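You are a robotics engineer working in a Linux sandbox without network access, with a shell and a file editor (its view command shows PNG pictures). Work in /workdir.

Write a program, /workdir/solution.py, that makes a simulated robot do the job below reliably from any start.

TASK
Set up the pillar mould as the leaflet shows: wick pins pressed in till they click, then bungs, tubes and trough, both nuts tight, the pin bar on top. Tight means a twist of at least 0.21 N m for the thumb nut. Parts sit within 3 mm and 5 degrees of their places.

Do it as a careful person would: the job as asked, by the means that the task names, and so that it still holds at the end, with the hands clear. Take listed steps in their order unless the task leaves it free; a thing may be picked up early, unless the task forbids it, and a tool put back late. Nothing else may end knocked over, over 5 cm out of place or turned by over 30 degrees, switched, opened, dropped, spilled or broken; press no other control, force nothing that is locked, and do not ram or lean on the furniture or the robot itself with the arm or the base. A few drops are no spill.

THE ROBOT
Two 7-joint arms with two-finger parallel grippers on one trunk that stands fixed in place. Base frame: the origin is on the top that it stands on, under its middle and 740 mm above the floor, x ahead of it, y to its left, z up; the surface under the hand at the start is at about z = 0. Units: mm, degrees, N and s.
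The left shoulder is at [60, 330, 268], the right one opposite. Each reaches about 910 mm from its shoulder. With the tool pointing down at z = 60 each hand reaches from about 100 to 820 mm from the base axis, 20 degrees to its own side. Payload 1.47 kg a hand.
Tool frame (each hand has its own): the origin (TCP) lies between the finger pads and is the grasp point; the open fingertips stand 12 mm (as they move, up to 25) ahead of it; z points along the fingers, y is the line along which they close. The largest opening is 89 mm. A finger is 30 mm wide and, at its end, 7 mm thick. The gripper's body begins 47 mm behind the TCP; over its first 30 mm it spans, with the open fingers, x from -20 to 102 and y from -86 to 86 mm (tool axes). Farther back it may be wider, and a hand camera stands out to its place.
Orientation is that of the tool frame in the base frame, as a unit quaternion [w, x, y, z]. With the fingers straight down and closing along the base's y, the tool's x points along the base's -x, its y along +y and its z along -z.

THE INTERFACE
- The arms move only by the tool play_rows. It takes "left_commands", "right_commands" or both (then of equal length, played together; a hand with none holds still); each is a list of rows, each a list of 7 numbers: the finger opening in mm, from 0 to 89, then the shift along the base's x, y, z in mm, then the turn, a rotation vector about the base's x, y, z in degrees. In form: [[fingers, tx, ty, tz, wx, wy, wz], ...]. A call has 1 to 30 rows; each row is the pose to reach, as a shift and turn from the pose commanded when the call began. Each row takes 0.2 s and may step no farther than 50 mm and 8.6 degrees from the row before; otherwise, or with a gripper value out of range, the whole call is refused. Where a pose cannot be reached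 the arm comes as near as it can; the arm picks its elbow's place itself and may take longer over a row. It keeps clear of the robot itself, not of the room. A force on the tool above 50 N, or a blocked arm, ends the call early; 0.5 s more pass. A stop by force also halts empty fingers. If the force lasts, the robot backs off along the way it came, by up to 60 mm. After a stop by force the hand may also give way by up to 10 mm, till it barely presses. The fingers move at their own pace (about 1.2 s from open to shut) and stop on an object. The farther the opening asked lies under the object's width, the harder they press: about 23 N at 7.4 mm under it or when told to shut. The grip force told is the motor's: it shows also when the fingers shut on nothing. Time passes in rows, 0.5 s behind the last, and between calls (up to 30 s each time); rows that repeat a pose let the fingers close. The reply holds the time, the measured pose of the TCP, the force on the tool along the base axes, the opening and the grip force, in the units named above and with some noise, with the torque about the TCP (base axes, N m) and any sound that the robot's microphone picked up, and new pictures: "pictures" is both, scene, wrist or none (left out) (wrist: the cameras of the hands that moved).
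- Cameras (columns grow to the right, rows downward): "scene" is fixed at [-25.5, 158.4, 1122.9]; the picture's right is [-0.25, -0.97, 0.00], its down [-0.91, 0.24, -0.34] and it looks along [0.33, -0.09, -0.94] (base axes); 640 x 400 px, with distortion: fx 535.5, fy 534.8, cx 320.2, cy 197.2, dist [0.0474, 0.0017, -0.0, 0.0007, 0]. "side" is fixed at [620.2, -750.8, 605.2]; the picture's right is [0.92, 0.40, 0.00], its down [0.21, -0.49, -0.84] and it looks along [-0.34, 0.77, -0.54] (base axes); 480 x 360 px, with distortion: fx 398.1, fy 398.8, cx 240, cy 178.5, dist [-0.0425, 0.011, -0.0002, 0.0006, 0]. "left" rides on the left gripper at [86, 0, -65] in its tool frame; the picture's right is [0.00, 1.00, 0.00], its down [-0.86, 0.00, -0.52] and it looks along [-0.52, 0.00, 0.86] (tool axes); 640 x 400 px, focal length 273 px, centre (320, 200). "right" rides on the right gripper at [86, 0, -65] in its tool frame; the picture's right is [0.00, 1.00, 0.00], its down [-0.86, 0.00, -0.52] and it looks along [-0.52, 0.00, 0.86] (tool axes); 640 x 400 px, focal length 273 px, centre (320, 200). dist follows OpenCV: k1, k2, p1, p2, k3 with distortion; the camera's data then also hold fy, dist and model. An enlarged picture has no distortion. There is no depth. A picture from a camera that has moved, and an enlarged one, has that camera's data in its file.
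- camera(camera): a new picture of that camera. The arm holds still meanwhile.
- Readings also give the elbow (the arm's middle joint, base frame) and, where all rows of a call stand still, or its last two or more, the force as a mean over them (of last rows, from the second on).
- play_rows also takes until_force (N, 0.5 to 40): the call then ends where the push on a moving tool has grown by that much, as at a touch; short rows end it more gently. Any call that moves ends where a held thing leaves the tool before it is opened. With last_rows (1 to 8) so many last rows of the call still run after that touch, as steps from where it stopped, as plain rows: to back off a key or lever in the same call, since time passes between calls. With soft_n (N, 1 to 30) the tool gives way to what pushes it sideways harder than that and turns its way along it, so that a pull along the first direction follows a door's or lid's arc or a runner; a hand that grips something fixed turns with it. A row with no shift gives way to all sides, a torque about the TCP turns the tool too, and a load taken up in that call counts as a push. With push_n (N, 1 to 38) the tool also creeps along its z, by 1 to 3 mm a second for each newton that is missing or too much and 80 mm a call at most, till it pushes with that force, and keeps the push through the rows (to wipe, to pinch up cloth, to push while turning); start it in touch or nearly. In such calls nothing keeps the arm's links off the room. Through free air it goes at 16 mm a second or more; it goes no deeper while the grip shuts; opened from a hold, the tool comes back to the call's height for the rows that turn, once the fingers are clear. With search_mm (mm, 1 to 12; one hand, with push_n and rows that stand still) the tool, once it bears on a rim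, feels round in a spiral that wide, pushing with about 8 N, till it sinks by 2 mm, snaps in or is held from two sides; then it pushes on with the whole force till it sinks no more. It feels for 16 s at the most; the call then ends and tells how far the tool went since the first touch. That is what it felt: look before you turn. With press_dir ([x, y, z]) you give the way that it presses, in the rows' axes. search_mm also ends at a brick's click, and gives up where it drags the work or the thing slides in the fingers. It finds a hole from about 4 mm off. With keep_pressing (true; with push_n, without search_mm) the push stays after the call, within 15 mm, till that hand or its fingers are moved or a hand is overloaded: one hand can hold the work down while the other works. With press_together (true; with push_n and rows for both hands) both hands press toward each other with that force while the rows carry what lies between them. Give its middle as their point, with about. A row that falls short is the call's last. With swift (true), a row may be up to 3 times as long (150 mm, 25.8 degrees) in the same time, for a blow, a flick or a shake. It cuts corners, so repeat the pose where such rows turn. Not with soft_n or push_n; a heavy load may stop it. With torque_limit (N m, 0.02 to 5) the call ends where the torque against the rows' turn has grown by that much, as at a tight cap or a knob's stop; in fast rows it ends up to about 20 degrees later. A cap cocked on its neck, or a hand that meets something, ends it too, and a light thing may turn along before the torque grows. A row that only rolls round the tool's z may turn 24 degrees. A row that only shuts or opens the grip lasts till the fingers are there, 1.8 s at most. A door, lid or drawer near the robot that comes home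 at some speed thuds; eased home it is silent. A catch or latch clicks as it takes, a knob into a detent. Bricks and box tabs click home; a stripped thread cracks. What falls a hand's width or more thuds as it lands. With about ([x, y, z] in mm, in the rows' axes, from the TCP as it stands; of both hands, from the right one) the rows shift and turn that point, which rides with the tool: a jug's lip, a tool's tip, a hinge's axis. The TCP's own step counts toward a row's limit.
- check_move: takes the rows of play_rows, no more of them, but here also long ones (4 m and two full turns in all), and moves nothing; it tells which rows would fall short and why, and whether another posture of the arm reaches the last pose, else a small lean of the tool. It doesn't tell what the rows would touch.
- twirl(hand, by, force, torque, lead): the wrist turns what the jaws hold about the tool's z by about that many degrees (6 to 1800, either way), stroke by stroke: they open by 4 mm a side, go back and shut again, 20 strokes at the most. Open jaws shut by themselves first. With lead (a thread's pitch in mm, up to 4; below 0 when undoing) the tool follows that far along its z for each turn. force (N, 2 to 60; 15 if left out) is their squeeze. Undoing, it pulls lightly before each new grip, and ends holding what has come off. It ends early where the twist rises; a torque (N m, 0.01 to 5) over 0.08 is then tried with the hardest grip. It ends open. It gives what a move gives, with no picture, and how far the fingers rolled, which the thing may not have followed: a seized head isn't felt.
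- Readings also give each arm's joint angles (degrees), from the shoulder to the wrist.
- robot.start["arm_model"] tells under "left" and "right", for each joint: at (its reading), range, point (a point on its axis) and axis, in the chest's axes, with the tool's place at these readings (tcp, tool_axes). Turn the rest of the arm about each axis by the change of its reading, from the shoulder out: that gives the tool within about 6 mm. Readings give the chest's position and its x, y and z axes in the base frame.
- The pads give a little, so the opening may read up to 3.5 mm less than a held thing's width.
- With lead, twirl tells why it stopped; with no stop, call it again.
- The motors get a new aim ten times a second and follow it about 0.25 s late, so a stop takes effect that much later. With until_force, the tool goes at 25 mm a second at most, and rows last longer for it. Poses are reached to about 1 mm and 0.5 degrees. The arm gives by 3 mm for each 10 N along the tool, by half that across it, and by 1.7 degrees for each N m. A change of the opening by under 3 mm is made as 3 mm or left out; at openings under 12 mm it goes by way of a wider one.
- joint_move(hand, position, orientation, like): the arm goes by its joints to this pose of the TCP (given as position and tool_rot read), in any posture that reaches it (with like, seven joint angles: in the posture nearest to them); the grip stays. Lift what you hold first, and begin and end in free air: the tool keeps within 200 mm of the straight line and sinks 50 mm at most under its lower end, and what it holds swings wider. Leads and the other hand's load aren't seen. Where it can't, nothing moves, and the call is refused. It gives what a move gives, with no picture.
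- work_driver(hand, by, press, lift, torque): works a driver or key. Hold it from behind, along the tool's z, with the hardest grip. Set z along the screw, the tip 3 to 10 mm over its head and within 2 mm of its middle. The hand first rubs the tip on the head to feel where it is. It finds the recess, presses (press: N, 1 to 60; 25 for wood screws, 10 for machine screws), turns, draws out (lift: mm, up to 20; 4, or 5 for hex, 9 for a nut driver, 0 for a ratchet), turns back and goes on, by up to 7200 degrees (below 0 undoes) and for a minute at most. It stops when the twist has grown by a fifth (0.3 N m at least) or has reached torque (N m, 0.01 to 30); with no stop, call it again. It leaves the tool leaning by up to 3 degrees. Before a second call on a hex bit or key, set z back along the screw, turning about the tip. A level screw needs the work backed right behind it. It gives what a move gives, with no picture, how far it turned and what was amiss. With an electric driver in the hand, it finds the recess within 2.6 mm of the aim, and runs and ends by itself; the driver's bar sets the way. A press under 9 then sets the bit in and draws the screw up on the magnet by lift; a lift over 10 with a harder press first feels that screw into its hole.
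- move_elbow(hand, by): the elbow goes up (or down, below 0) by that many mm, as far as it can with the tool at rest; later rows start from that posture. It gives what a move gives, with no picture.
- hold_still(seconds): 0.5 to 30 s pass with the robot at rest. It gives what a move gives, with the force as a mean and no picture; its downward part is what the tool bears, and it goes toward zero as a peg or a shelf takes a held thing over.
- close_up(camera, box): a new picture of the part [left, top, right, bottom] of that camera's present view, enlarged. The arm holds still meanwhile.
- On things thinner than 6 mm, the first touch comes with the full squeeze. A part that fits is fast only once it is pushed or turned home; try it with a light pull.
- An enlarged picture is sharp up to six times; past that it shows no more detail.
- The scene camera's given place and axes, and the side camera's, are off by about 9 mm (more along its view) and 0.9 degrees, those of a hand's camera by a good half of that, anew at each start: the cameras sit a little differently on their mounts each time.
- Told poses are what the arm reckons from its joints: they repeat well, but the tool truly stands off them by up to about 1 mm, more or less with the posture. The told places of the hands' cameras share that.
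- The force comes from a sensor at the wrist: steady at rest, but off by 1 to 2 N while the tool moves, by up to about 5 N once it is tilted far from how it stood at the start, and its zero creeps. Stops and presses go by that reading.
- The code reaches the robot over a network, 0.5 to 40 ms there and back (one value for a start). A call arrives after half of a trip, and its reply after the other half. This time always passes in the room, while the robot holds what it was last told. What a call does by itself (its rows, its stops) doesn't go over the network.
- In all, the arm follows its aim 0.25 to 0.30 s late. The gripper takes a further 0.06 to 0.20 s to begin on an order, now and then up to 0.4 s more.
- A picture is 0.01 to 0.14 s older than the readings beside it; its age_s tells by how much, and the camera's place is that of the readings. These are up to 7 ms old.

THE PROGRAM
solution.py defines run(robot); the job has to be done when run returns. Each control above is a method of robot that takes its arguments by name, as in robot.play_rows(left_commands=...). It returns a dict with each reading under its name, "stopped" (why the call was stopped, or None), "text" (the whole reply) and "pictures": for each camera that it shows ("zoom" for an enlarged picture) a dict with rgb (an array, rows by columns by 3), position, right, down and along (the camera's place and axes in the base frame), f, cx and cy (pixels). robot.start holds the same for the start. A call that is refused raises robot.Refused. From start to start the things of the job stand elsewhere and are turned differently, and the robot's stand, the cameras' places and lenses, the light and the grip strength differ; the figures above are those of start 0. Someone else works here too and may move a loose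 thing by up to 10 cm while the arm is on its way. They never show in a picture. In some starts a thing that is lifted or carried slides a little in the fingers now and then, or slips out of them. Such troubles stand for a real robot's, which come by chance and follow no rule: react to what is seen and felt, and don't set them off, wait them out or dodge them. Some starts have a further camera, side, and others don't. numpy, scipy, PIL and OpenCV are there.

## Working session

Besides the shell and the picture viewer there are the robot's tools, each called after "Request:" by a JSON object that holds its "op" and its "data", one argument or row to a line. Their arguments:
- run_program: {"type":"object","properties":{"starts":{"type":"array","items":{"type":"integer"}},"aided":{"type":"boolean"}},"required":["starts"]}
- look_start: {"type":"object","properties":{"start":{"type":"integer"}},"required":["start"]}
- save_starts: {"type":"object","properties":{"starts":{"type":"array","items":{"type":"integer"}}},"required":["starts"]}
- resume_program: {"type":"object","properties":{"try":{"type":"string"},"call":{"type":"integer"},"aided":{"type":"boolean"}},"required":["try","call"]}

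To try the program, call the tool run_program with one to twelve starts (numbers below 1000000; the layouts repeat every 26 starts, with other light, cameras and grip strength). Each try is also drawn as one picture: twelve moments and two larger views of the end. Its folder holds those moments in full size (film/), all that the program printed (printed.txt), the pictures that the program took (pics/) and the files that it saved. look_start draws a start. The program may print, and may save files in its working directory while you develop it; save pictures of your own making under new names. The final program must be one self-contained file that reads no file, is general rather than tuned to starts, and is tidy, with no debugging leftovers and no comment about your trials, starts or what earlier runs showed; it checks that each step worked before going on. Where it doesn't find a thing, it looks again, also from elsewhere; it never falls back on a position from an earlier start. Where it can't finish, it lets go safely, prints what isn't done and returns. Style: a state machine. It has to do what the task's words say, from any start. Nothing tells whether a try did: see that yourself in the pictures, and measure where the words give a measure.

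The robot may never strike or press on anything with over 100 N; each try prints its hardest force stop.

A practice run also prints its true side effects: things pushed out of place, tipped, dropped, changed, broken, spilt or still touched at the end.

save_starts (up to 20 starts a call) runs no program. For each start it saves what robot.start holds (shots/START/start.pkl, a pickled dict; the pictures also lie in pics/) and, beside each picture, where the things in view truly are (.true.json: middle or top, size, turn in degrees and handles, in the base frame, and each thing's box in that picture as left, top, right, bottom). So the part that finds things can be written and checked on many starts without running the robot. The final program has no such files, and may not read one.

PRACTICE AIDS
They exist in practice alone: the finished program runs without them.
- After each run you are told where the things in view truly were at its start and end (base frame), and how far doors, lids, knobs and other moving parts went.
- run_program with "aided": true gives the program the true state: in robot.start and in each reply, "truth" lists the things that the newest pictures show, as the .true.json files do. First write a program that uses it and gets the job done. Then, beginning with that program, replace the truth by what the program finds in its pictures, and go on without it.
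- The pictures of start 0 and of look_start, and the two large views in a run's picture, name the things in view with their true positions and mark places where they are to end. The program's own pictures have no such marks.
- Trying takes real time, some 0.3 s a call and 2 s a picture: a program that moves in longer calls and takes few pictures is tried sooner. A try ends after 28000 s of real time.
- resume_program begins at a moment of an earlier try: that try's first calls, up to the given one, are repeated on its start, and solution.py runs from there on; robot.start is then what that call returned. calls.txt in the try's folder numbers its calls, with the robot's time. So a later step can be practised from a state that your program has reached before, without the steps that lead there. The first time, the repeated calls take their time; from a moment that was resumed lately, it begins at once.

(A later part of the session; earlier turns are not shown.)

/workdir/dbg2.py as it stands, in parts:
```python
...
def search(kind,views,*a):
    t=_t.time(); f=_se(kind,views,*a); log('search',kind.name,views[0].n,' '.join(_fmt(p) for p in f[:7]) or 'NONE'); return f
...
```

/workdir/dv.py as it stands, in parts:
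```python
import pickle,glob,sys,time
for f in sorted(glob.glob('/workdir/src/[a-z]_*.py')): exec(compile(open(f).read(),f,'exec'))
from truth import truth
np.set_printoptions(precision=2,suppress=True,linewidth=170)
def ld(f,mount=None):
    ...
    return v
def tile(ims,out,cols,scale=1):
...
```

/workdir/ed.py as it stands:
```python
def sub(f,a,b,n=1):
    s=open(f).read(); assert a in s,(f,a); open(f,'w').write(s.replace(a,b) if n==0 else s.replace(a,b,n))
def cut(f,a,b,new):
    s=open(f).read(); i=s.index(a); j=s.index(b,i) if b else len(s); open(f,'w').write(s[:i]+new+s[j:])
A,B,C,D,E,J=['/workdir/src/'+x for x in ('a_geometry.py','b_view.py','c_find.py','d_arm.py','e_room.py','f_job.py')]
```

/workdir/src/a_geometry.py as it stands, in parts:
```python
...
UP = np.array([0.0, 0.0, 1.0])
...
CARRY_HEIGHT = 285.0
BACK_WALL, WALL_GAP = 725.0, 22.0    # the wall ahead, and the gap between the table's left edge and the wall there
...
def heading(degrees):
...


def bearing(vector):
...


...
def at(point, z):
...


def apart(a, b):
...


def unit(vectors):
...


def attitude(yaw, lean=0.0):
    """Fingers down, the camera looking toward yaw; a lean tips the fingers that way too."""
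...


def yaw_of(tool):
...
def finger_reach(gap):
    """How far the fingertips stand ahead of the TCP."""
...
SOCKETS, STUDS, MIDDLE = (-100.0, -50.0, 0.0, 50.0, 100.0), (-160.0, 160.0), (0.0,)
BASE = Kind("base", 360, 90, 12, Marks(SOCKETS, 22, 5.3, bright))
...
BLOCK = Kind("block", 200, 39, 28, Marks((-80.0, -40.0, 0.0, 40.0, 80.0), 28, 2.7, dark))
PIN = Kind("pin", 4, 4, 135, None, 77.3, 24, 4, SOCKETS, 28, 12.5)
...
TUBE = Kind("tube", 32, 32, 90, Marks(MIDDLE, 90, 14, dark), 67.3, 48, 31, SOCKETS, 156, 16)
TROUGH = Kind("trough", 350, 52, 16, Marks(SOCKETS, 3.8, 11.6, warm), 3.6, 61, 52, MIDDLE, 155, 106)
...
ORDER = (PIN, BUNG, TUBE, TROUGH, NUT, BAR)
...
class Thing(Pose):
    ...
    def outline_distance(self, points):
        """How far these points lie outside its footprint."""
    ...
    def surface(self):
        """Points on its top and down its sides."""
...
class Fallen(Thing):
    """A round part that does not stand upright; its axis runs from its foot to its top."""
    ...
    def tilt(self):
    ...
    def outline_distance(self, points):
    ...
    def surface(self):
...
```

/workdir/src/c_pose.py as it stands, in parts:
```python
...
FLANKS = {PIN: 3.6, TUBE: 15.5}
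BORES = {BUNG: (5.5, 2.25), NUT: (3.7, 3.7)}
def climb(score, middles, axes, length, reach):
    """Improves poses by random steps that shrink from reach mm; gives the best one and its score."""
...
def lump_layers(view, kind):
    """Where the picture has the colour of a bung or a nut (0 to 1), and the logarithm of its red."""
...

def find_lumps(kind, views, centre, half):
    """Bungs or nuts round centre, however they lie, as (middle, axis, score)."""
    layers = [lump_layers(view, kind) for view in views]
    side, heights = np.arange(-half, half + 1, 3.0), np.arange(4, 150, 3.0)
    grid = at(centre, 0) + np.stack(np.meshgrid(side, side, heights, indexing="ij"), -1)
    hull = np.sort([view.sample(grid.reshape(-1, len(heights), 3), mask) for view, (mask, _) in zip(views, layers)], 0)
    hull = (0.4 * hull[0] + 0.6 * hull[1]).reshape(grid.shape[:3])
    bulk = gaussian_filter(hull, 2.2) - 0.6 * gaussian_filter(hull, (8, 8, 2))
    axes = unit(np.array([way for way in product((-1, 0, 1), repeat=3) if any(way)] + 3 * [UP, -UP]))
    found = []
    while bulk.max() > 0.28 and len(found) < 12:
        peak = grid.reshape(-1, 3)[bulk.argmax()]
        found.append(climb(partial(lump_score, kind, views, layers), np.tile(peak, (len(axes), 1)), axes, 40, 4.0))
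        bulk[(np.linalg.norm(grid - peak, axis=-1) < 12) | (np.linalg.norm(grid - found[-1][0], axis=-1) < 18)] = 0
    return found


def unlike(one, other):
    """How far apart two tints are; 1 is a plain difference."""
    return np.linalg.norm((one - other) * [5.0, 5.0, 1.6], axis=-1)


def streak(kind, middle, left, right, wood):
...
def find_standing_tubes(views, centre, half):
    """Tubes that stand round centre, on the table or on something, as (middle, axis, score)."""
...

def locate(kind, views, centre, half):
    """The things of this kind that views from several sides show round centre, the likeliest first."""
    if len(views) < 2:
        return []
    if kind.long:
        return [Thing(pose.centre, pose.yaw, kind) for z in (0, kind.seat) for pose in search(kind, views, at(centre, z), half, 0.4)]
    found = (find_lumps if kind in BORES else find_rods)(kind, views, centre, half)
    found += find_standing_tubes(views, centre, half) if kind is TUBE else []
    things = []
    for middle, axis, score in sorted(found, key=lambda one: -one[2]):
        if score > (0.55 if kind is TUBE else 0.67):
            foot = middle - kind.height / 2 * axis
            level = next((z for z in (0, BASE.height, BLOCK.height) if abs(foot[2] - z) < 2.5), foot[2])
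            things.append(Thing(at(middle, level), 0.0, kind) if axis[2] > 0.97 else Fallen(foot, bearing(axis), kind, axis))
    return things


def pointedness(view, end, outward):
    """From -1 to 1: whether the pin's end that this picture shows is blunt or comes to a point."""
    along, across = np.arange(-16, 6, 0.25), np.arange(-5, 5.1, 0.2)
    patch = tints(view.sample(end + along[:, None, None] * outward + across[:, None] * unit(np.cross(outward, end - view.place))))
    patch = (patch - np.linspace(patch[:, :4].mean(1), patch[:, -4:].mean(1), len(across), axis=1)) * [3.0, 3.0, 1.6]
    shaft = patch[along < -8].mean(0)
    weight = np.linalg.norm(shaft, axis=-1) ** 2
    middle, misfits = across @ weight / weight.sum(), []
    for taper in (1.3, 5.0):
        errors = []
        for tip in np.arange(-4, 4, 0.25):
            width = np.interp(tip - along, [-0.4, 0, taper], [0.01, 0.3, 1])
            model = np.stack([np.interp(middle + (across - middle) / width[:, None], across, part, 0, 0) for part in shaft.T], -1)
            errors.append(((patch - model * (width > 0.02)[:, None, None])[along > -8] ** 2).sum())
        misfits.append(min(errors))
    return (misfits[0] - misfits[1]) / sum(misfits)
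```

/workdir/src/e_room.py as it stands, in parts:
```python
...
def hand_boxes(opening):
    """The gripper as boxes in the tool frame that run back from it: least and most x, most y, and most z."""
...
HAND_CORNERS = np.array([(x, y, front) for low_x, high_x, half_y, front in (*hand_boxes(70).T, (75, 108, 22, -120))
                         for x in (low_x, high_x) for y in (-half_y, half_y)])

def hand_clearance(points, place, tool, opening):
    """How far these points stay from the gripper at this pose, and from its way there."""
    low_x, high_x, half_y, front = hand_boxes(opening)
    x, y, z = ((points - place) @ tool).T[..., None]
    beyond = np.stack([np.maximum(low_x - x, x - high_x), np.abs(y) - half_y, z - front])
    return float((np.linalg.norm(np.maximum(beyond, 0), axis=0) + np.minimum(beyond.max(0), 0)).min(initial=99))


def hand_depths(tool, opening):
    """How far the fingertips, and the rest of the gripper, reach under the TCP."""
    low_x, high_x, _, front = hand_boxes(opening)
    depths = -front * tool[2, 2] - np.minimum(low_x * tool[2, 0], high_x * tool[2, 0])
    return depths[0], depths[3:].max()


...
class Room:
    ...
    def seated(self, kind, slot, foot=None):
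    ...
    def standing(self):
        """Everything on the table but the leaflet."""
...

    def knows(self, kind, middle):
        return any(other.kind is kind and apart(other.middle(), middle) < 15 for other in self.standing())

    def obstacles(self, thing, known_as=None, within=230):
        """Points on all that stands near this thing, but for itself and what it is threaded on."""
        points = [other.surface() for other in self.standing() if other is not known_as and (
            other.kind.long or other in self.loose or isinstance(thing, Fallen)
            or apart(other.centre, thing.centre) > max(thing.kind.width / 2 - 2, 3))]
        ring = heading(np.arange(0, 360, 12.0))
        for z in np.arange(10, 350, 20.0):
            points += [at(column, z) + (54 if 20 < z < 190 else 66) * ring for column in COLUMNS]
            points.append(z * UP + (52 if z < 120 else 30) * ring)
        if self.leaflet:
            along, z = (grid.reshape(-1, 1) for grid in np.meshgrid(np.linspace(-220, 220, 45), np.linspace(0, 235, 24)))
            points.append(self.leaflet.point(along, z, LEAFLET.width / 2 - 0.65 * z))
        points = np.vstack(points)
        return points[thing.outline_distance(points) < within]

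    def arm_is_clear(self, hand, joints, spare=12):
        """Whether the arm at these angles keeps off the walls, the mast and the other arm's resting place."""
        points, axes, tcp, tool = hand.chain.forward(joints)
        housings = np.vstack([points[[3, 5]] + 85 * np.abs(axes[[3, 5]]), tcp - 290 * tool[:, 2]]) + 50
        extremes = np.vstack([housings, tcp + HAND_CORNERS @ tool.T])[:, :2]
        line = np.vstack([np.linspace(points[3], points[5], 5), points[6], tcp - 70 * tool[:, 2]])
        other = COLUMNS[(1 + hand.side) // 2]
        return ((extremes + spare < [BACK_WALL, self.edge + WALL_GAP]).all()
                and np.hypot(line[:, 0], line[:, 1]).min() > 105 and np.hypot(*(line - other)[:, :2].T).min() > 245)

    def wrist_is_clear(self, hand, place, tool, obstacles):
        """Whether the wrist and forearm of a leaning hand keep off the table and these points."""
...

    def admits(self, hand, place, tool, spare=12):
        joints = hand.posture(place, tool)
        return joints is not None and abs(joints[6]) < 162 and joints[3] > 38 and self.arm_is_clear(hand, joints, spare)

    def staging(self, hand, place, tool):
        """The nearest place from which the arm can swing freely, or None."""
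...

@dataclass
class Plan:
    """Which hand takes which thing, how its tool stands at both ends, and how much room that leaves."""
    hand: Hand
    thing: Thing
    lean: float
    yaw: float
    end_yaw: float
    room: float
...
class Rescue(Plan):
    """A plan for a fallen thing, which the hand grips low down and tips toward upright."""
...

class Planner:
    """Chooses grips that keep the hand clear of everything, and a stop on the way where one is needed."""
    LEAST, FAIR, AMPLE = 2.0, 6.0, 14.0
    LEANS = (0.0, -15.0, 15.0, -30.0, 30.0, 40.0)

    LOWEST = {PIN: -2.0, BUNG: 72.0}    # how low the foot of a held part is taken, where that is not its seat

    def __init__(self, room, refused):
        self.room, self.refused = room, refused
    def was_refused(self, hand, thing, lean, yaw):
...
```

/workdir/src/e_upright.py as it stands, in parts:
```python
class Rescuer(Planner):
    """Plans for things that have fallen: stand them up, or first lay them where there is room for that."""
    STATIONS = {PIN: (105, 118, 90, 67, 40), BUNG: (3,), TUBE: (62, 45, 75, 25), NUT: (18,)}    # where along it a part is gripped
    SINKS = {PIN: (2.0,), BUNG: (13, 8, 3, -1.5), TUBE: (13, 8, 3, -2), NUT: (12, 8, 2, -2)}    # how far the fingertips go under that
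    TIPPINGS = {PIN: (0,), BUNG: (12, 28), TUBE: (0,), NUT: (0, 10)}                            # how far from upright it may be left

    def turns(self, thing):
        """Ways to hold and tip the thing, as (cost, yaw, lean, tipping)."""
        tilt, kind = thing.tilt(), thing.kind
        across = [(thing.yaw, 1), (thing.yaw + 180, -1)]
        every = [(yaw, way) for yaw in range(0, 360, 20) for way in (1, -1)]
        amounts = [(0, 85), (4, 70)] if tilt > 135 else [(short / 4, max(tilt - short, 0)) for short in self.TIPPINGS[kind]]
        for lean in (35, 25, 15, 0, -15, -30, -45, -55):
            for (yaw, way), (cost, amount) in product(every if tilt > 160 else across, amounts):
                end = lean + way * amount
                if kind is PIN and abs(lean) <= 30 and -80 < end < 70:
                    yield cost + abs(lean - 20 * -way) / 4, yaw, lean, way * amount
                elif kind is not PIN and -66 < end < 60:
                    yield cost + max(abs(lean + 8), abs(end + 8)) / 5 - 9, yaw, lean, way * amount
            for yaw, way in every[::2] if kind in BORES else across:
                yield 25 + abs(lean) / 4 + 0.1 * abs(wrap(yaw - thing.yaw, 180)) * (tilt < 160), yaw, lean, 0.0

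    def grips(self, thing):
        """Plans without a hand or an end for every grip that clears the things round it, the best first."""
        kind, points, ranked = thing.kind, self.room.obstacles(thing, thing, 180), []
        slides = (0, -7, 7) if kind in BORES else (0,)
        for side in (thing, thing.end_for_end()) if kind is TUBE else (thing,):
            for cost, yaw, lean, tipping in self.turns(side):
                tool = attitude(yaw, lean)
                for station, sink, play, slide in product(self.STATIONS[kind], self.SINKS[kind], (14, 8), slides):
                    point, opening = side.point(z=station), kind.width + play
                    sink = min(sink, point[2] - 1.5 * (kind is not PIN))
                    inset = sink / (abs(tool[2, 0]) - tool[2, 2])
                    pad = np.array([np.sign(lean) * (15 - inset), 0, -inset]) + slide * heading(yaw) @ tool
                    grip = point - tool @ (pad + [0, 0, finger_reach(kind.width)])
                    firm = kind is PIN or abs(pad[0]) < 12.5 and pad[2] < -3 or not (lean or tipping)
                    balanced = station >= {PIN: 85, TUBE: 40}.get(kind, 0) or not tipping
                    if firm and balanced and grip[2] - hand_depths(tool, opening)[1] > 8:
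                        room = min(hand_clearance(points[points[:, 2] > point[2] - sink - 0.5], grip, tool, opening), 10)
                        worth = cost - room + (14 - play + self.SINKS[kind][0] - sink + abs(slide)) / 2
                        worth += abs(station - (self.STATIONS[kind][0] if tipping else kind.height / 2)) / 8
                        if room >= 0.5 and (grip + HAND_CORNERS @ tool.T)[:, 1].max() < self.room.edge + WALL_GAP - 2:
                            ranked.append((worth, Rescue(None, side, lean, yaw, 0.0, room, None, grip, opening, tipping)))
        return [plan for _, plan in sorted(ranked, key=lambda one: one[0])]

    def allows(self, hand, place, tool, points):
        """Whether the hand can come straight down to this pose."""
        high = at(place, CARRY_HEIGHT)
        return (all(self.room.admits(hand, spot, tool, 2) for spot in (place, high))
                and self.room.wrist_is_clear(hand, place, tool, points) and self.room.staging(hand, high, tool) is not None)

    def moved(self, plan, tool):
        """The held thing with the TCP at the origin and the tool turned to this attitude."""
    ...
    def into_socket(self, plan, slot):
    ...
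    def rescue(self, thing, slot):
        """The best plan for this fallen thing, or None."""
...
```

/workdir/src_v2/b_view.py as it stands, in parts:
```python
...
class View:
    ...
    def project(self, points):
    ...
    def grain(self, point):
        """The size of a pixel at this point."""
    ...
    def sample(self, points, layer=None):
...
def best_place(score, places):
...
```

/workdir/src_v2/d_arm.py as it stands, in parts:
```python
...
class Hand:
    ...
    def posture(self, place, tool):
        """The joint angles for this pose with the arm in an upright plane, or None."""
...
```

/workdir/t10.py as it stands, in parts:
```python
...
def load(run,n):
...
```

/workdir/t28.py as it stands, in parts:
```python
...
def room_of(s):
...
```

```bash
cd /workdir && python3 - <<'E'
from ed import *
P='/workdir/src/c_pose.py'; U='/workdir/src/e_upright.py'
cut(P,"def find_lumps","def unlike",'''def find_lumps(kind, views, centre, half):
    """Bungs or nuts round centre, however they lie, as (middle, axis, score)."""
    layers = [lump_layers(view, kind) for view in views]
    side, heights = np.arange(-half, half + 1, 3.0), np.arange(4, 150, 3.0)
    grid = at(centre, 0) + np.stack(np.meshgrid(side, side, heights, indexing="ij"), -1)
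    axes = unit(np.array([way for way in product((-1, 0, 1), repeat=3) if any(way)] + 3 * [UP, -UP]))
    found, hints, untried = [], [mask.copy() for mask, _ in layers], np.ones(grid.shape[:3], bool)
    for _ in range(8):
        hull = np.sort([view.sample(grid.reshape(-1, len(heights), 3), hint) for view, hint in zip(views, hints)], 0)
        hull = (0.4 * hull[0] + 0.6 * hull[1]).reshape(untried.shape)
        peak, bulk = best_place((gaussian_filter(hull, 2.2) - 0.6 * gaussian_filter(hull, (8, 8, 2))) * untried, grid)
        if bulk < 0.22:
            break
        middle, axis, score = climb(partial(lump_score, kind, views, layers), np.tile(peak, (len(axes), 1)), axes, 40, 4.0)
        found.append((middle, axis, score))
        untried &= np.linalg.norm(grid - peak, axis=-1) > 14
        for view, hint in zip(views, hints) if score > 0.75 else ():
            cv2.circle(hint, view.project(middle).astype(int).tolist(), int(17 / view.grain(middle)), 0, -1)
    return found


''')
cut(P,"def locate","def pointedness",'''def locate(kind, views, centre, half, strictness=1.0):
    """The things of this kind that views from several sides show round centre, the likeliest first."""
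    if len(views) < 2:
        return []
    if kind.long:
        return [Thing(pose.centre, pose.yaw, kind) for z in (0, kind.seat) for pose in search(kind, views, at(centre, z), half, 0.4)]
    found = (find_lumps if kind in BORES else find_rods)(kind, views, centre, half)
    found += find_standing_tubes(views, centre, half) if kind is TUBE else []
    things = []
    for middle, axis, score in sorted(found, key=lambda one: -one[2]):
        if score > strictness * (0.55 if kind is TUBE else 0.67) and all(apart(middle, other.middle()) > 15 for other in things):
            foot = middle - kind.height / 2 * axis
            level = next((z for z in (0, BASE.height, BLOCK.height) if abs(foot[2] - z) < 2.5), foot[2])
            things.append(Thing(at(middle, level), 0.0, kind) if axis[2] > 0.97 else Fallen(foot, bearing(axis), kind, axis))
    return things


''')
cut(E,"def hand_clearance","def hand_depths",'''def hand_gaps(points, tool, opening):
    """How far each of these points, given from the TCP, stays from the gripper and from its way there."""
    low_x, high_x, half_y, front = hand_boxes(opening)
    x, y, z = np.moveaxis(points @ tool, -1, 0)[..., None]
    beyond = np.stack([np.maximum(low_x - x, x - high_x), np.abs(y) - half_y, z - front])
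    return (np.linalg.norm(np.maximum(beyond, 0), axis=0) + np.minimum(beyond.max(0), 0)).min(-1)


def hand_clearance(points, place, tool, opening):
    return float(hand_gaps(points - place, tool, opening).min(initial=99))


''')
cut(E,"    def knows(self","    def obstacles",'''    def accounts_for(self, found):
        """Whether what was taken for a thing is one that is known, or only the edge of a long one."""
        ends = np.array([found.centre, found.point(z=found.kind.height)])
        return any(apart(other.middle(), found.middle()) < 15 if other.kind is found.kind else
                   found.kind is PIN and other.kind is TROUGH and np.abs(other.outline_distance(ends)).max() < 5
                   for other in self.standing())

    def floor(self, place):
        """The height of the flat top that is under this place."""
        tops = [other.point(z=other.kind.height)[2] for other in self.standing() if other.kind.long and other.outline_distance(place) < 0]
        return max([top for top in tops if top < place[2] + 2], default=0.0)

''')
sub(E,'''        if self.leaflet:
            along''','''        along, z = (grid.ravel() for grid in np.meshgrid(np.arange(-150, 151, 15.0), np.arange(5, 350, 25.0)))
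        points += [np.c_[thing.centre[0] + along, np.full(len(z), self.edge + WALL_GAP), z], np.c_[np.full(len(z), BACK_WALL), thing.centre[1] + along, z]]
        if self.leaflet:
            along''')
sub(E,'''class Planner:''','''@dataclass
class Shove(Plan):
    """A plan to push a thing into the open with the shut fingers, or to draw it there by its top."""
    start: np.ndarray = None
    stroke: np.ndarray = None


class Planner:''')
sub(U,"SINKS = {PIN: (2.0,),","SINKS = {PIN: (9, 5, 2),")
cut(U,"        for lean in (35, 25","            for yaw, way in every[::2]",'''        for lean in (35, 25, 15, 0, -15, -30, -45, -55) + (8, -8) * (kind is PIN):
            for (yaw, way), (cost, amount) in product(every if tilt > 160 else across, amounts):
                end = lean + way * amount
                if kind is PIN and -96 < end < 60:
                    yield cost + abs(lean) / 8, yaw, lean, way * amount
                elif kind is not PIN and -66 < end < 60:
                    yield cost + max(abs(lean + 8), abs(end + 8)) / 5 - 9, yaw, lean, way * amount
''')
cut(U,"                    sink = min(sink","                    if firm and",'''                    sink = min(sink, max(point[2] - self.room.floor(point) - 1.5, 2))
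                    inset = sink / (abs(tool[2, 0]) - tool[2, 2])
                    pad = np.array([np.sign(lean) * (15 - inset), 0, -inset]) + slide * heading(yaw) @ tool
                    grip = point - tool @ (pad + [0, 0, finger_reach(kind.width)])
                    firm = abs(pad[0]) < 12.5 and pad[2] < -3 or not (lean or tipping)
                    if kind is PIN:
                        shaft = pad + np.arange(-30, 30)[:, None] * (side.axis @ tool)
                        firm = np.count_nonzero((np.abs(shaft[:, 0]) < 15) & (shaft[:, 2] < 0)) > (13 if tipping else 6)
                    balanced = station >= {PIN: 85, TUBE: 40}.get(kind, 0) or not tipping
''')
sub(U,"if room >= 0.5 and (grip + HAND_CORNERS @ tool.T)[:, 1].max() < self.room.edge + WALL_GAP - 2:","if room >= 1.5:")
sub(U,"points[points[:, 2] > point[2] - sink - 0.5]","points[points[:, 2] > point[2] - sink + 2.5]")
sub(U,'''                and self.room.wrist_is_clear''','''                and min(hand_clearance(points, place + rise * UP, tool, 20) for rise in (40, 70, 100)) > 0
                and self.room.wrist_is_clear''')
open(U,'a').write('''
    def openings(self, thing, points):
        """Strokes that take the thing past what is round it to where there is more room, as (cost, bearing, length)."""
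        under = points[(thing.outline_distance(points) < 0) & (points[:, 2] < thing.middle()[2] + 10), 2]
        level = max(thing.surface()[:, 2].min() + 3, under.max(initial=0) + 1)
        beside = points[points[:, 2] > level]
        least = min(thing.outline_distance(beside).min(initial=0), 0) - 1.5
        for way in np.r_[0:360:20, thing.yaw + np.arange(0, 360, 90)]:
            for length in range(5, 80, 5):
                gaps, place = thing.outline_distance(beside - length * heading(way)), thing.middle() + length * heading(way)
                if gaps.min(initial=0) < least:
                    break
                if length in (20, 35, 55, 75) and place[0] > 40:
                    yield 0.1 * length - (gaps - 0.15 * np.minimum(beside[:, 2], 150)).min(initial=45), way, length

    def shove(self, thing):
        """The best plan that moves a thing which cannot be gripped toward the open, or None."""
        points, body = self.room.obstacles(thing, thing, 400), thing.surface()
        near = points[thing.outline_distance(points) < 230]
        hands = sorted(self.room.hands, key=lambda hand: abs(apart(thing.middle(), hand.shoulder) - 380))
        shares = (0.5, 0.15, 0.85) if isinstance(thing, Fallen) and thing.kind in FLANKS else (0.5,)
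        options = [(cost + abs(lean) / 6 + 4 * bool(twist % 180) + 12 * abs(share - 0.5) + 1.2 * overlap, way, length, way + twist, lean, share, overlap)
                   for cost, way, length in sorted(self.openings(thing, near))[:24] for twist in (0, 90, 180, 270, 45, 135, 225, 315)
                   for lean in (0, 20, -20, 38, -38, -55) for share in shares for overlap in (0, 10, 22)]
        barred = set()
        for _, way, length, yaw, lean, share, overlap in sorted(options):
            tool, forward, point = attitude(yaw, lean), heading(way), thing.point(z=share * thing.kind.height)
            tip = tool @ [15 * np.sign(lean), 0, finger_reach(0)]
            lane = body[np.abs((body - point) @ heading(way + 90)) < 8]
            back = ((point - lane) @ forward).max() + 3 + 9 * abs(tool[:, 1] @ forward) + 16 * abs(tool[:, 0] @ forward) * (not lean) - overlap
            low = max(self.room.floor(point) + 0.5, lane[:, 2].min() + 0.2 * thing.kind.width - 0.5)
            starts = at(point - back * forward, low) - tip + np.arange(0, 36 if overlap else 1, 3.0)[:, None] * UP
            free = hand_gaps(body - starts[:, None], tool, 0).min(1) > (-3 if overlap else 1)
            start = starts[free.argmax()]
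            stroke = (min(length, 28) if free.argmax() else length + 3) * forward
            higher = near[near[:, 2] > start[2] + tip[2] - 0.3]
            if free.any() and start[2] - hand_depths(tool, 0)[1] > 8 and all(
                    hand_clearance(higher, start + part * stroke, tool, 0) > 1.5 for part in (0, 1, 0.33, 0.66)):
                for hand in hands:
                    attempt = hand, round(yaw % 360 / 10), lean
                    if attempt not in barred and not self.was_refused(hand, thing, lean, yaw):
                        barred.add(attempt)
                        if all(self.allows(hand, place, tool, points) for place in (start, start + stroke)):
                            return Shove(hand, thing, lean, yaw, yaw, 0.0, None, start, stroke)
        return None
''')
E
cat > t34.py <<'E'
from t28 import *
S=pickle.load(open('messy.pkl','rb')); KK={k.name:k for k in ORDER}
for s,L in pickle.load(open('fallen.pkl','rb')).items():
    J,sn=room_of(s); R=J.room
    F=[Thing(c,y,KK[k]) if a is None else Fallen(c,y,KK[k],a) for k,c,y,a in L]; P=Rescuer(R,[]); base=list(R.loose)
    for th in F:
        if not isinstance(th,Fallen) or len(sys.argv)>1 and th.kind.name not in sys.argv[1:]: continue
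        R.loose=base+[th]
        t=time.time(); p=P.rescue(th,0.0)
        o='%s lean %.0f->%.0f yaw %.0f->%.0f room %.1f low %.1f spot %s'%(p.hand.name,p.lean,p.end_lean,p.yaw,p.end_yaw,p.room,p.grip[2]-hand_depths(attitude(p.yaw,p.lean),p.opening)[0],p.spot and p.spot.centre[:2].round()) if p else None
        o='%s %.1fs'%(o,time.time()-t)
        if not p or p.spot and not p.tipping:
            t=time.time(); q=P.shove(th)
            o+=' | SHOVE '+('%s lean %.0f yaw %.0f start %s stroke %s'%(q.hand.name,q.lean,q.yaw,q.start.round(),q.stroke[:2].round()) if q else 'none')+' %.1fs'%(time.time()-t)
        print(s,th.kind.name,th.middle().round(),'tilt %.0f yaw %.0f:'%(th.tilt(),th.yaw),o,flush=True)
E
timeout 550 python3 t34.py
```

```text
53 tube [ 406. -311.   19.] tilt 90 yaw 34: right lean 0->0 yaw 34->30 room 10.0 low 7.0 spot [ 495. -371.] 1.2s | SHOVE right lean 0 yaw 405 start [ 464. -311.   33.] stroke [-23.   0.] 0.1s
53 bung [ 463. -290.   14.] tilt 106 yaw 27: right lean -15->-15 yaw 40->42 room 10.0 low 4.7 spot [ 495. -371.] 1.6s | SHOVE right lean 0 yaw 255 start [ 482. -322.   31.] stroke [-19.  33.] 0.2s
53 tube [ 283. -370.   18.] tilt 89 yaw 79: right lean 35->-56 yaw 439->240 room 10.0 low 5.3 spot [ 315. -377.] 0.5s
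53 bung [366. 147.  13.] tilt 110 yaw 169: right lean 35->-63 yaw 349->245 room 2.0 low 3.5 spot [ 495. -371.] 2.6s
53 pin [303. -55.  17.] tilt 88 yaw 102: right lean 8->-80 yaw 282->-53 room 8.7 low 12.9 spot None 0.5s
54 tube [ 493. -160.   17.] tilt 89 yaw 101: right lean 35->-54 yaw 281->236 room 10.0 low 4.5 spot [ 487. -166.] 0.8s
54 tube [191. 125.  16.] tilt 90 yaw 102: right lean 0->0 yaw 462->247 room 10.0 low 19.6 spot [248. 123.] 1.1s | SHOVE right lean -20 yaw 0 start [175. 125.  49.] stroke [28.  0.] 1.2s
54 bung [371. 560.  15.] tilt 105 yaw 6: left lean 35->-58 yaw 186->133 room 7.7 low 4.6 spot [425. 482.] 2.2s
54 nut [ 405. -126.   12.] tilt 180 yaw 56: right lean 35->-50 yaw 80->281 room 10.0 low 2.1 spot [ 410. -119.] 2.3s
54 nut [ 39. -51.  14.] tilt 93 yaw 116: None 1.1s | SHOVE none 2.4s
54 pin [294. 360.   3.] tilt 90 yaw 92: None 0.3s | SHOVE left lean 20 yaw 125 start [281. 312.  29.] stroke [ 4. 23.] 0.4s
54 pin [350. 208.  14.] tilt 91 yaw 101: left lean 8->8 yaw 101->52 room 1.7 low 10.6 spot [471. 459.] 1.8s | SHOVE left lean 0 yaw 160 start [374. 199.  37.] stroke [-55.  20.] 0.1s
54 pin [342. 309.  13.] tilt 89 yaw 105: left lean -15->-15 yaw 285->197 room 7.8 low 10.3 spot [471. 459.] 1.4s | SHOVE left lean 20 yaw 535 start [340. 313.  41.] stroke [-60. -50.] 0.6s
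59 tube [ 267. -451.   18.] tilt 89 yaw 32: right lean -45->46 yaw 212->143 room 10.0 low 4.7 spot [ 262. -483.] 0.7s
59 bung [339. 532.  12.] tilt 80 yaw -132: None 1.5s | SHOVE none 2.8s
59 tube [ 399. -118.   20.] tilt 94 yaw 80: right lean 35->-51 yaw 440->242 room 7.4 low 14.2 spot [ 441. -383.] 2.3s
59 bung [397. 150.   9.] tilt 179 yaw 79: right lean 25->-60 yaw 100->243 room 10.0 low 4.3 spot [ 471. -383.] 8.8s
59 tube [ 400. -360.   16.] tilt 91 yaw 115: right lean 35->-54 yaw 475->242 room 10.0 low 4.2 spot [ 441. -383.] 0.8s
59 nut [339. -93.  24.] tilt 69 yaw 150: right lean -45->24 yaw 150->175 room 2.3 low 18.3 spot [ 396. -358.] 3.2s
59 nut [ 414. -169.   13.] tilt 179 yaw 113: left lean -55->30 yaw 180->156 room 4.8 low 1.5 spot [365. 192.] 5.1s
59 pin [302. 115.   3.] tilt 90 yaw 70: left lean -15->-15 yaw 70->24 room 6.9 low -0.3 spot [380. 267.] 0.9s | SHOVE left lean 0 yaw 250 start [331. 196.  25.] stroke [ -8. -22.] 0.2s
59 pin [278. -29.   2.] tilt 90 yaw 89: None 0.3s | SHOVE right lean 20 yaw 179 start [268. -29.  29.] stroke [-58.   1.] 1.2s
59 pin [310.  10.  12.] tilt 90 yaw 94: left lean -15->-15 yaw 274->169 room 8.3 low 9.4 spot [380. 267.] 1.5s | SHOVE left lean 20 yaw 400 start [322.  20.  41.] stroke [-60. -50.] 0.1s
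64 tube [277. -87.  32.] tilt 93 yaw 35: right lean 25->-62 yaw 395->242 room 10.0 low 21.1 spot [ 457. -384.] 2.7s
64 tube [ 362. -180.   30.] tilt 89 yaw 125: right lean -55->36 yaw 305->137 room 10.0 low 16.4 spot [ 427. -384.] 1.8s
64 pin [353. 257.   6.] tilt 92 yaw 28: left lean 0->-92 yaw 208->55 room 10.0 low 1.0 spot None 0.5s
64 pin [350. 180.  13.] tilt 98 yaw 100: left lean 8->-90 yaw 280->55 room 8.5 low 1.9 spot None 0.6s
64 pin [313. 243.   2.] tilt 90 yaw 78: left lean 15->15 yaw 258->169 room 2.1 low -1.0 spot [385. 267.] 0.6s | SHOVE left lean 20 yaw 220 start [314. 281.  29.] stroke [29. 24.] 1.7s
66 tube [ 302. -162.   16.] tilt 91 yaw 167: right lean 35->-56 yaw 347->281 room 9.3 low 3.8 spot [ 304. -181.] 0.7s
66 bung [518. 733.  12.] tilt 156 yaw 17: None 1.4s | SHOVE none 2.2s
66 bung [390. 106.  14.] tilt 111 yaw -29: left lean 25->-58 yaw 151->253 room 2.4 low 9.5 spot [469. 348.] 2.5s
66 tube [ 457. -310.   16.] tilt 89 yaw -18: left lean -55->36 yaw 162->245 room 10.0 low 3.4 spot [441. 298.] 1.9s
66 nut [ 445. -271.   11.] tilt 180 yaw 100: right lean 15->-55 yaw 40->258 room 10.0 low 2.6 spot [ 441. -278.] 2.1s
66 pin [298. 463.   2.] tilt 90 yaw 67: left lean 15->15 yaw 247->226 room 4.0 low -0.8 spot [240. 517.] 0.4s | SHOVE left lean 20 yaw 300 start [287. 406.  29.] stroke [-39.  68.] 0.2s
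66 pin [309. 265.  11.] tilt 98 yaw 65: left lean 15->-83 yaw 245->57 room 10.0 low 3.0 spot None 0.4s
66 pin [315. 104.  18.] tilt 85 yaw 83: left lean 0->0 yaw 83->34 room 10.0 low 19.7 spot [425. 322.] 1.9s | SHOVE left lean 0 yaw 300 start [299. 132.  39.] stroke [ 12. -20.] 0.1s
```

```bash
cd /workdir && cat > t35.py <<'E'
from t28 import *
KK={k.name:k for k in ORDER}; FA=pickle.load(open('fallen.pkl','rb'))
import collections
for s,name,idx in ((59,'bung',0),(66,'bung',0),(54,'nut',1)):
    J,sn=room_of(s); R=J.room; k,c,y,a=[t for t in FA[s] if t[0]==name][idx]; th=Fallen(c,y,KK[k],a); R.loose.append(th); P=Rescuer(R,[])
    pts=R.obstacles(th,th,400); print(s,th.middle(),R.edge,[(round(c,1),int(w),l) for c,w,l in sorted(P.openings(th,pts[th.outline_distance(pts)<230]))[:8]])
    def allows(hand,place,tool,points):
        high=at(place,CARRY_HEIGHT); j=hand.posture(place,tool)
        print('  ',hand.name,place.round(),round(yaw_of(tool)),round(np.degrees(np.arccos(-tool[2,2]))),j if j is None else j.round(),[R.admits(hand,s,tool,2) for s in (place,high)],j is not None and R.wrist_is_clear(hand,place,tool,points),R.staging(hand,high,tool) is not None) if hand.name==('left' if name=='bung' else 'right') and allows.n<10 else 0
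        allows.n+=hand.name=='left'
        return False
    allows.n=0; P.allows=allows; P.shove(th); print(allows.n)
E
timeout 550 python3 t35.py
```

```text
59 [339.18 531.53  12.18] 524.0 [(np.float64(-34.0), 260, 75), (np.float64(-34.0), 280, 75), (np.float64(-25.5), 300, 75), (np.float64(-25.5), 240, 75), (np.float64(-16.5), 260, 55), (np.float64(-16.5), 280, 55), (np.float64(-16.2), -131, 75), (np.float64(-10.3), -41, 75)]
   left [337. 528.  48.] -120 55 [ -21.   -3.    0.  169. -132.   45.  167.] [np.False_, np.False_] True True
   left [337. 519.  48.] -100 55 [ -9.   2.   0. 163. -98.  52. 162.] [np.False_, np.False_] True True
   left [341. 521.  48.] -80 55 [ -5.  10.   0. 152. -73.  58. 158.] [np.False_, np.False_] True True
   left [335. 524.  50.] 60 38 [ -34.   -7.    0.  163. -124.   19.  -33.] [np.False_, np.False_] True True
   left [327. 518.  48.] -132 55 [-16.  42.   0. 175.  26. -88.  19.] [np.False_, False] False True
   left [340. 520.  48.] -87 55 [ -6.   7.   0. 156. -81.  56. 159.] [np.False_, np.False_] True True
   left [349. 522.  48.] -42 55 [ -9.  24.   0. 128. -41.  75. 158.] [np.False_, np.False_] True True
   left [326. 521.  48.] -140 55 None [False, False] False True
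8
66 [517.73 732.71  11.9 ] 724.0 [(np.float64(-37.5), 260, 75), (np.float64(-37.5), 280, 75), (np.float64(-36.7), 287, 75), (np.float64(-30.0), 300, 75), (np.float64(-30.0), 240, 75), (np.float64(-21.3), 280, 55), (np.float64(-21.3), 260, 55), (np.float64(-19.9), 287, 55)]
   left [515. 718.  37.] -100 55 [ -31.   33.   -0.  116. -106.   40.  143.] [np.False_, np.False_] True True
   left [520. 719.  43.] -80 55 [-26.  39.   0. 106. -79.  53. 136.] [np.False_, np.False_] True True
   left [522. 720.  43.] -73 55 [-24.  42.   0. 100. -71.  59. 135.] [np.False_, np.False_] True True
   left [525. 726.  43.] -55 55 [-23.  52.   0.  82. -57.  74. 133.] [np.False_, np.False_] True True
   left [509. 718.  40.] -120 55 [ -38.   30.   -0.  120. -139.   29.  156.] [np.False_, np.False_] True True
   left [528. 726.  43.] -50 55 [-23.  56.   0.  75. -53.  79. 132.] [np.False_, np.False_] True True
6
54 [ 38.78 -51.4   13.92] 822.0 [(np.float64(-36.5), 300, 75), (np.float64(-36.3), 320, 75), (np.float64(-35.9), 296, 75), (np.float64(-32.8), 280, 75), (np.float64(-25.6), 340, 75), (np.float64(-18.6), 300, 55), (np.float64(-18.3), 320, 55), (np.float64(-18.0), 296, 55)]
   right [ 34. -70.  43.] -50 55 None [False, np.True_] False True
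1
```

```bash
cd /workdir && python3 - <<'E'
from ed import *
P='/workdir/src/c_pose.py'; U='/workdir/src/e_upright.py'
cut(E,"    def arm_is_clear","        line = np.vstack",'''    def arm_is_clear(self, hand, joints, corners=HAND_CORNERS):
        """Whether the arm at these angles keeps off the walls, the mast and the other arm's resting place."""
        points, axes, tcp, tool = hand.chain.forward(joints)
        housings = np.vstack([points[[3, 5]] + 85 * np.abs(axes[[3, 5]]), tcp - 290 * tool[:, 2]]) + 50
        extremes = np.vstack([housings, tcp + corners @ tool.T])[:, :2]
''')
sub(E,"extremes + spare <","extremes + 12 <")
sub(E,"def admits(self, hand, place, tool, spare=12):","def admits(self, hand, place, tool, corners=HAND_CORNERS):")
sub(E,"self.arm_is_clear(hand, joints, spare)","self.arm_is_clear(hand, joints, corners)")
sub(U,"self.room.admits(hand, spot, tool, 2)","self.room.admits(hand, spot, tool, np.zeros(3))")
E
timeout 550 python3 t34.py bung
cat > t36.py <<'E'
import sys
L=list(map(int,sys.argv[1:])); sys.argv=sys.argv[:1]
from t7 import *
for s in L:
    J=room_of(s); R=J.room; P=J.planner; out=''
    for slot in SOCKETS:
        o=''
        for lean in (0,8):
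            th=Fallen(np.array([300.,300,2]),0.,PIN,np.array([1.,0,0])); tool=attitude(180,lean)
            for hand in J.hands:
                p=P.into_socket(Rescue(hand,th,lean,180.,0.,5,None,th.point(z=105)-tool@[15*np.sign(lean),0,22.7],18,-90.),slot)
                o+=hand.name[0] if p else '-'
        out+=' '+o; R.fitted.add((PIN,slot)); R.loose.remove([t for t in R.loose if t.kind is PIN][0])
    print(s,R.base.centre[:2].round(),out,flush=True)
E
timeout 300 python3 t36.py $(seq 0 25)
```

```text
53 bung [ 463. -290.   14.] tilt 106 yaw 27: right lean -15->-15 yaw 40->42 room 10.0 low 4.7 spot [ 495. -371.] 1.9s | SHOVE right lean 0 yaw 255 start [ 482. -322.   31.] stroke [-19.  33.] 0.2s
53 bung [366. 147.  13.] tilt 110 yaw 169: right lean 35->-63 yaw 349->245 room 2.0 low 3.5 spot [ 495. -371.] 3.2s
54 bung [371. 560.  15.] tilt 105 yaw 6: left lean 35->-58 yaw 186->133 room 7.7 low 4.6 spot [425. 482.] 1.4s
59 bung [339. 532.  12.] tilt 80 yaw -132: None 1.2s | SHOVE left lean -55 yaw 260 start [337. 519.  48.] stroke [ -5. -28.] 0.4s
59 bung [397. 150.   9.] tilt 179 yaw 79: right lean 25->-60 yaw 100->243 room 10.0 low 4.3 spot [ 471. -383.] 8.4s
66 bung [518. 733.  12.] tilt 156 yaw 17: None 1.6s | SHOVE none 3.1s
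66 bung [390. 106.  14.] tilt 111 yaw -29: left lean 25->-58 yaw 151->253 room 2.4 low 9.5 spot [469. 348.] 2.7s
0 [340.  82.]  ---- ---- ---- ---- ----
1 [ 337. -126.]  ---- ---- l-l- ---- ----
2 [362. 229.]  ---- ---- --l- ---- ----
3 [330. 200.]  ---- ---- ---- ---- ----
4 [339. -92.]  ---- ---- --l- ---- ----
5 [347. 184.]  ---- ---- --l- ---- ----
6 [333. 200.]  ---- ---- ---- ---- ----
7 [ 336. -109.]  ---- ---- -rlr ---- ----
8 [298.  37.]  ---- ---- ---- ---- ----
9 [315.  85.]  ---- --l- ---- ---- ----
10 [348.  58.]  ---- ---- ---- ---- ----
11 [330.  50.]  ---- ---- --l- ---- ----
12 [323.  -8.]  -r-r ---- --l- ---- ----
13 [324.  96.]  ---- ---- ---- ---- ----
14 [327.  70.]  ---- ---- --l- ---- ----
15 [ 340. -121.]  ---- ---- --l- ---- ----
16 [284. 157.]  ---- ---- ---- ---- ----
17 [344. 191.]  ---- ---- ---- ---- ----
18 [333. 217.]  ---- ---- ---- ---- ----
19 [330. -87.]  ---- ---- l-lr ---- ----
20 [334.   2.]  ---r ---- ---- ---- ----
21 [334.  16.]  ---- ---- --l- ---- ----
22 [340. -79.]  ---- -r-r --l- ---- ----
23 [296.  34.]  ---- ---- ---- ---- ----
24 [339. 162.]  ---- --l- ---- ---- ----
25 [286.  57.]  ---- ---- ---- ---- ----
```

```bash
cd /workdir && cat > t36.py <<'E'
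import sys
L=list(map(int,sys.argv[1:])); sys.argv=sys.argv[:1]
from t7 import *
C=Counter(); ok=Counter()
for s in L:
    J=room_of(s); R=J.room; P=J.planner; out=''
    for slot in SOCKETS:
        o=''
        for lean in (0,10,25,45,60):
            th=Fallen(np.array([300.,300,2]),0.,PIN,np.array([1.,0,0])); tool=attitude(180,lean); good=0
            for hand in J.hands:
                plan=Rescue(hand,th,lean,180.,0.,5,None,th.point(z=105)-tool@[13*np.sign(lean),0,22.7],18,-90.)
                target=R.seated(PIN,slot); points=R.obstacles(target,None,400)
                for way in (90,-90,70,-70,110,-110,50,-50,130,-130,30,-30,150,-150):
                    t2=attitude(target.yaw+way,plan.end_lean); place=target.centre-P.moved(plan,t2).centre; high=at(place,285)
                    j=hand.posture(place,t2)
                    why=('hand' if hand_clearance(points,place,t2,24)<=6 else 'ik' if j is None else 'j7' if abs(j[6])>=162 else 'j4' if j[3]<=38 else 'arm' if not R.arm_is_clear(hand,j) else
                         'wrist' if not R.wrist_is_clear(hand,place,t2,points) else 'high' if not R.admits(hand,high,t2) else 'stage' if R.staging(hand,high,t2) is None else 'ok')
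                    C[lean,why]+=1; good+=why=='ok'
            o+=str(min(good,9)); ok[lean]+=good>0
        out+=' '+o; R.fitted.add((PIN,slot)); R.loose.remove([t for t in R.loose if t.kind is PIN][0])
    print(s,R.base.centre[:2].round(),out,flush=True)
print(sorted(C.items())); print(ok)
E
timeout 500 python3 t36.py $(seq 0 2 25)
```

```text
0 [340.  82.]  00399 00499 01599 00079 00037
2 [362. 229.]  01399 01367 01135 00123 00003
4 [339. -92.]  00399 01599 12399 00399 00199
6 [333. 200.]  00299 01268 00144 00024 00012
8 [298.  37.]  00399 00399 01499 00299 00048
10 [348.  58.]  01499 00499 00799 11399 00359
12 [323.  -8.]  01699 01599 11399 00299 00179
14 [327.  70.]  01299 01299 01399 00489 00057
16 [284. 157.]  00199 00479 00159 00045 00023
18 [333. 217.]  00299 00267 00134 00022 00003
20 [334.   2.]  00599 00399 01399 00299 00389
22 [340. -79.]  00399 12799 12499 00199 00099
24 [339. 162.]  01299 01299 00469 00144 00013
[((0, 'arm'), 55), ((0, 'hand'), 1646), ((0, 'high'), 2), ((0, 'ik'), 93), ((0, 'j7'), 19), ((0, 'ok'), 5), ((10, 'arm'), 66), ((10, 'hand'), 1586), ((10, 'high'), 1), ((10, 'ik'), 88), ((10, 'j7'), 44), ((10, 'ok'), 24), ((10, 'wrist'), 11), ((25, 'arm'), 54), ((25, 'hand'), 1474), ((25, 'high'), 12), ((25, 'ik'), 77), ((25, 'j7'), 22), ((25, 'ok'), 152), ((25, 'wrist'), 29), ((45, 'arm'), 55), ((45, 'hand'), 758), ((45, 'high'), 34), ((45, 'ik'), 205), ((45, 'j4'), 5), ((45, 'j7'), 112), ((45, 'ok'), 611), ((45, 'wrist'), 40), ((60, 'arm'), 93), ((60, 'hand'), 428), ((60, 'high'), 33), ((60, 'ik'), 237), ((60, 'j4'), 7), ((60, 'j7'), 119), ((60, 'ok'), 840), ((60, 'wrist'), 63)]
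Counter({60: 65, 45: 63, 25: 52, 10: 21, 0: 5})
```

```bash
cd /workdir && python3 - <<'E'
from ed import *
sub(E,"np.abs(y) - half_y, z - front])","np.abs(y) - half_y, np.maximum(z - front, -300 - z)])")
E
timeout 500 python3 t36.py $(seq 0 2 25)
```

```text
0 [340.  82.]  01499 01599 01599 00579 00437
2 [362. 229.]  11699 02767 01635 00223 00003
4 [339. -92.]  11799 12899 12799 00499 00299
6 [333. 200.]  01399 01768 00644 00224 00112
8 [298.  37.]  01499 01599 01499 00399 00168
10 [348.  58.]  01999 00999 00799 11799 00659
12 [323.  -8.]  12799 11699 11799 00399 00399
14 [327.  70.]  11699 01999 01599 00599 00557
16 [284. 157.]  00299 00579 00369 00145 00223
18 [333. 217.]  01399 00667 00534 00222 00103
20 [334.   2.]  01699 01899 01499 00399 00499
22 [340. -79.]  01799 12999 12699 00699 00499
24 [339. 162.]  01599 01799 00669 00544 00213
[((0, 'arm'), 86), ((0, 'hand'), 1528), ((0, 'high'), 2), ((0, 'ik'), 141), ((0, 'j4'), 1), ((0, 'j7'), 50), ((0, 'ok'), 11), ((0, 'wrist'), 1), ((10, 'arm'), 100), ((10, 'hand'), 1470), ((10, 'high'), 1), ((10, 'ik'), 124), ((10, 'j7'), 75), ((10, 'ok'), 37), ((10, 'wrist'), 13), ((25, 'arm'), 102), ((25, 'hand'), 1158), ((25, 'high'), 19), ((25, 'ik'), 135), ((25, 'j7'), 38), ((25, 'ok'), 318), ((25, 'wrist'), 50), ((45, 'arm'), 79), ((45, 'hand'), 664), ((45, 'high'), 34), ((45, 'ik'), 221), ((45, 'j4'), 5), ((45, 'j7'), 112), ((45, 'ok'), 661), ((45, 'wrist'), 44), ((60, 'arm'), 93), ((60, 'hand'), 428), ((60, 'high'), 33), ((60, 'ik'), 237), ((60, 'j4'), 7), ((60, 'j7'), 119), ((60, 'ok'), 840), ((60, 'wrist'), 63)]
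Counter({60: 65, 25: 64, 45: 63, 10: 31, 0: 11})
```

```bash
cd /workdir && cat > t37.py <<'E'
import sys
L=list(map(int,sys.argv[1:])); sys.argv=sys.argv[:1]
from t7 import *
for s in L:
    J=room_of(s); R=J.room; P=J.planner; print(s,R.base.centre,R.block.centre)
    th=Fallen(np.array([300.,300,2]),0.,PIN,np.array([1.,0,0])); tool=attitude(180,0)
    plan=Rescue(None,th,0,180.,0.,5,None,th.point(z=105)-tool@[0,0,22.7],18,-90.)
    target=R.seated(PIN,0); points=R.obstacles(target,None,400)
    for way in (90,-90,70,-70,110,-110,50,-50,130,-130,30,-30,150,-150):
        t2=attitude(target.yaw+way,plan.end_lean); place=target.centre-P.moved(plan,t2).centre
        g=hand_gaps(points-place,t2,24); print(way,place.round(),t2[:,2].round(1),g.min().round(),points[g.argmin()].round(),((points[g.argmin()]-place)@t2).round())
E
timeout 500 python3 t37.py 0 8
```

```text
0 [340.  82.   0.] [231.19 325.11   0.  ]
90 [317.  84. 118.] [ 1.  -0.1 -0. ] -0.0 [ 26.  45. 110.] [  -8.   59. -288.]
-90 [363.  80. 118.] [-1.   0.1 -0. ] -43.0 [583.  62. 123.] [   5.   -3. -221.]
70 [319.  91. 118.] [ 0.9 -0.4 -0. ] 7.0 [ 66. 276. 110.] [  -8.  -66. -307.]
-70 [362.  88. 118.] [-1.  -0.3 -0. ] -43.0 [583. 152. 123.] [   5.    0. -230.]
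110 [318.  76. 118.] [ 1.   0.3 -0. ] -25.0 [ 51.  11. 110.] [  -8.  -11. -275.]
-110 [361.  73. 118.] [-0.9  0.4 -0. ] -43.0 [583. -28. 123.] [   5.   -2. -244.]
50 [324.  98. 118.] [ 0.7 -0.7 -0. ] -14.0 [113. 291. 210.] [  92.    7. -286.]
-50 [358.  95. 117.] [-0.8 -0.6 -0. ] -38.0 [576. 242. 112.] [  -5.   -9. -262.]
130 [322.  69. 118.] [ 0.8  0.6 -0. ] 18.0 [ 35. -39. 110.] [  -8.  -82. -295.]
-130 [356.  66. 118.] [-0.7  0.7 -0. ] -25.0 [ 569. -108.  102.] [ -15.   23. -274.]
30 [330. 102. 118.] [ 0.4 -0.9 -0. ] -43.0 [235. 285. 121.] [   3.    5. -206.]
-30 [353. 101. 118.] [-0.6 -0.8 -0. ] 3.0 [549. 302.  72.] [ -46.  -51. -277.]
150 [327.  63. 118.] [ 0.6  0.8 -0. ] 9.0 [323. -73. 126.] [   8.   73. -116.]
-150 [350.  62. 118.] [-0.4  0.9 -0. ] -20.0 [454. -91.  90.] [ -28.   26. -183.]
8 [298.  37.   0.] [188.21 339.05   0.  ]
90 [275.  39. 118.] [ 1.  -0.1 -0. ] -40.0 [ 16.  49. 110.] [  -8.    7. -259.]
-90 [321.  35. 118.] [-1.   0.1 -0. ] -43.0 [541.  17. 123.] [   5.   -3. -221.]
70 [277.  46. 118.] [ 0.9 -0.4 -0. ] 40.0 [ 26.  45. 110.] [  -8.  103. -229.]
-70 [320.  43. 118.] [-1.  -0.3 -0. ] -43.0 [541. 107. 123.] [   5.    0. -230.]
110 [276.  31. 118.] [ 1.   0.3 -0. ] -40.0 [ 35. -39. 110.] [  -8.    0. -251.]
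-110 [319.  28. 118.] [-0.9  0.4 -0. ] -43.0 [541. -73. 123.] [   5.   -2. -244.]
50 [282.  53. 118.] [ 0.7 -0.7 -0. ] -6.0 [ 80. 267. 210.] [  92.  -14. -294.]
-50 [316.  50. 117.] [-0.8 -0.6 -0. ] -38.0 [534. 197. 112.] [  -5.   -9. -262.]
130 [280.  24. 118.] [ 0.8  0.6 -0. ] 30.0 [ 35. -39. 110.] [  -8.  -94. -235.]
-130 [314.  21. 118.] [-0.7  0.7 -0. ] -25.0 [ 527. -153.  102.] [ -15.   23. -274.]
30 [288.  57. 118.] [ 0.4 -0.9 -0. ] -45.0 [187. 259. 121.] [   3.    2. -225.]
-30 [311.  56. 118.] [-0.6 -0.8 -0. ] 3.0 [507. 257.  72.] [ -46.  -51. -277.]
150 [285.  18. 118.] [ 0.6  0.8 -0. ] 9.0 [ 281. -118.  126.] [   8.   73. -116.]
-150 [308.  17. 118.] [-0.4  0.9 -0. ] -18.0 [ 434. -235.   90.] [ -28.    3. -282.]
```

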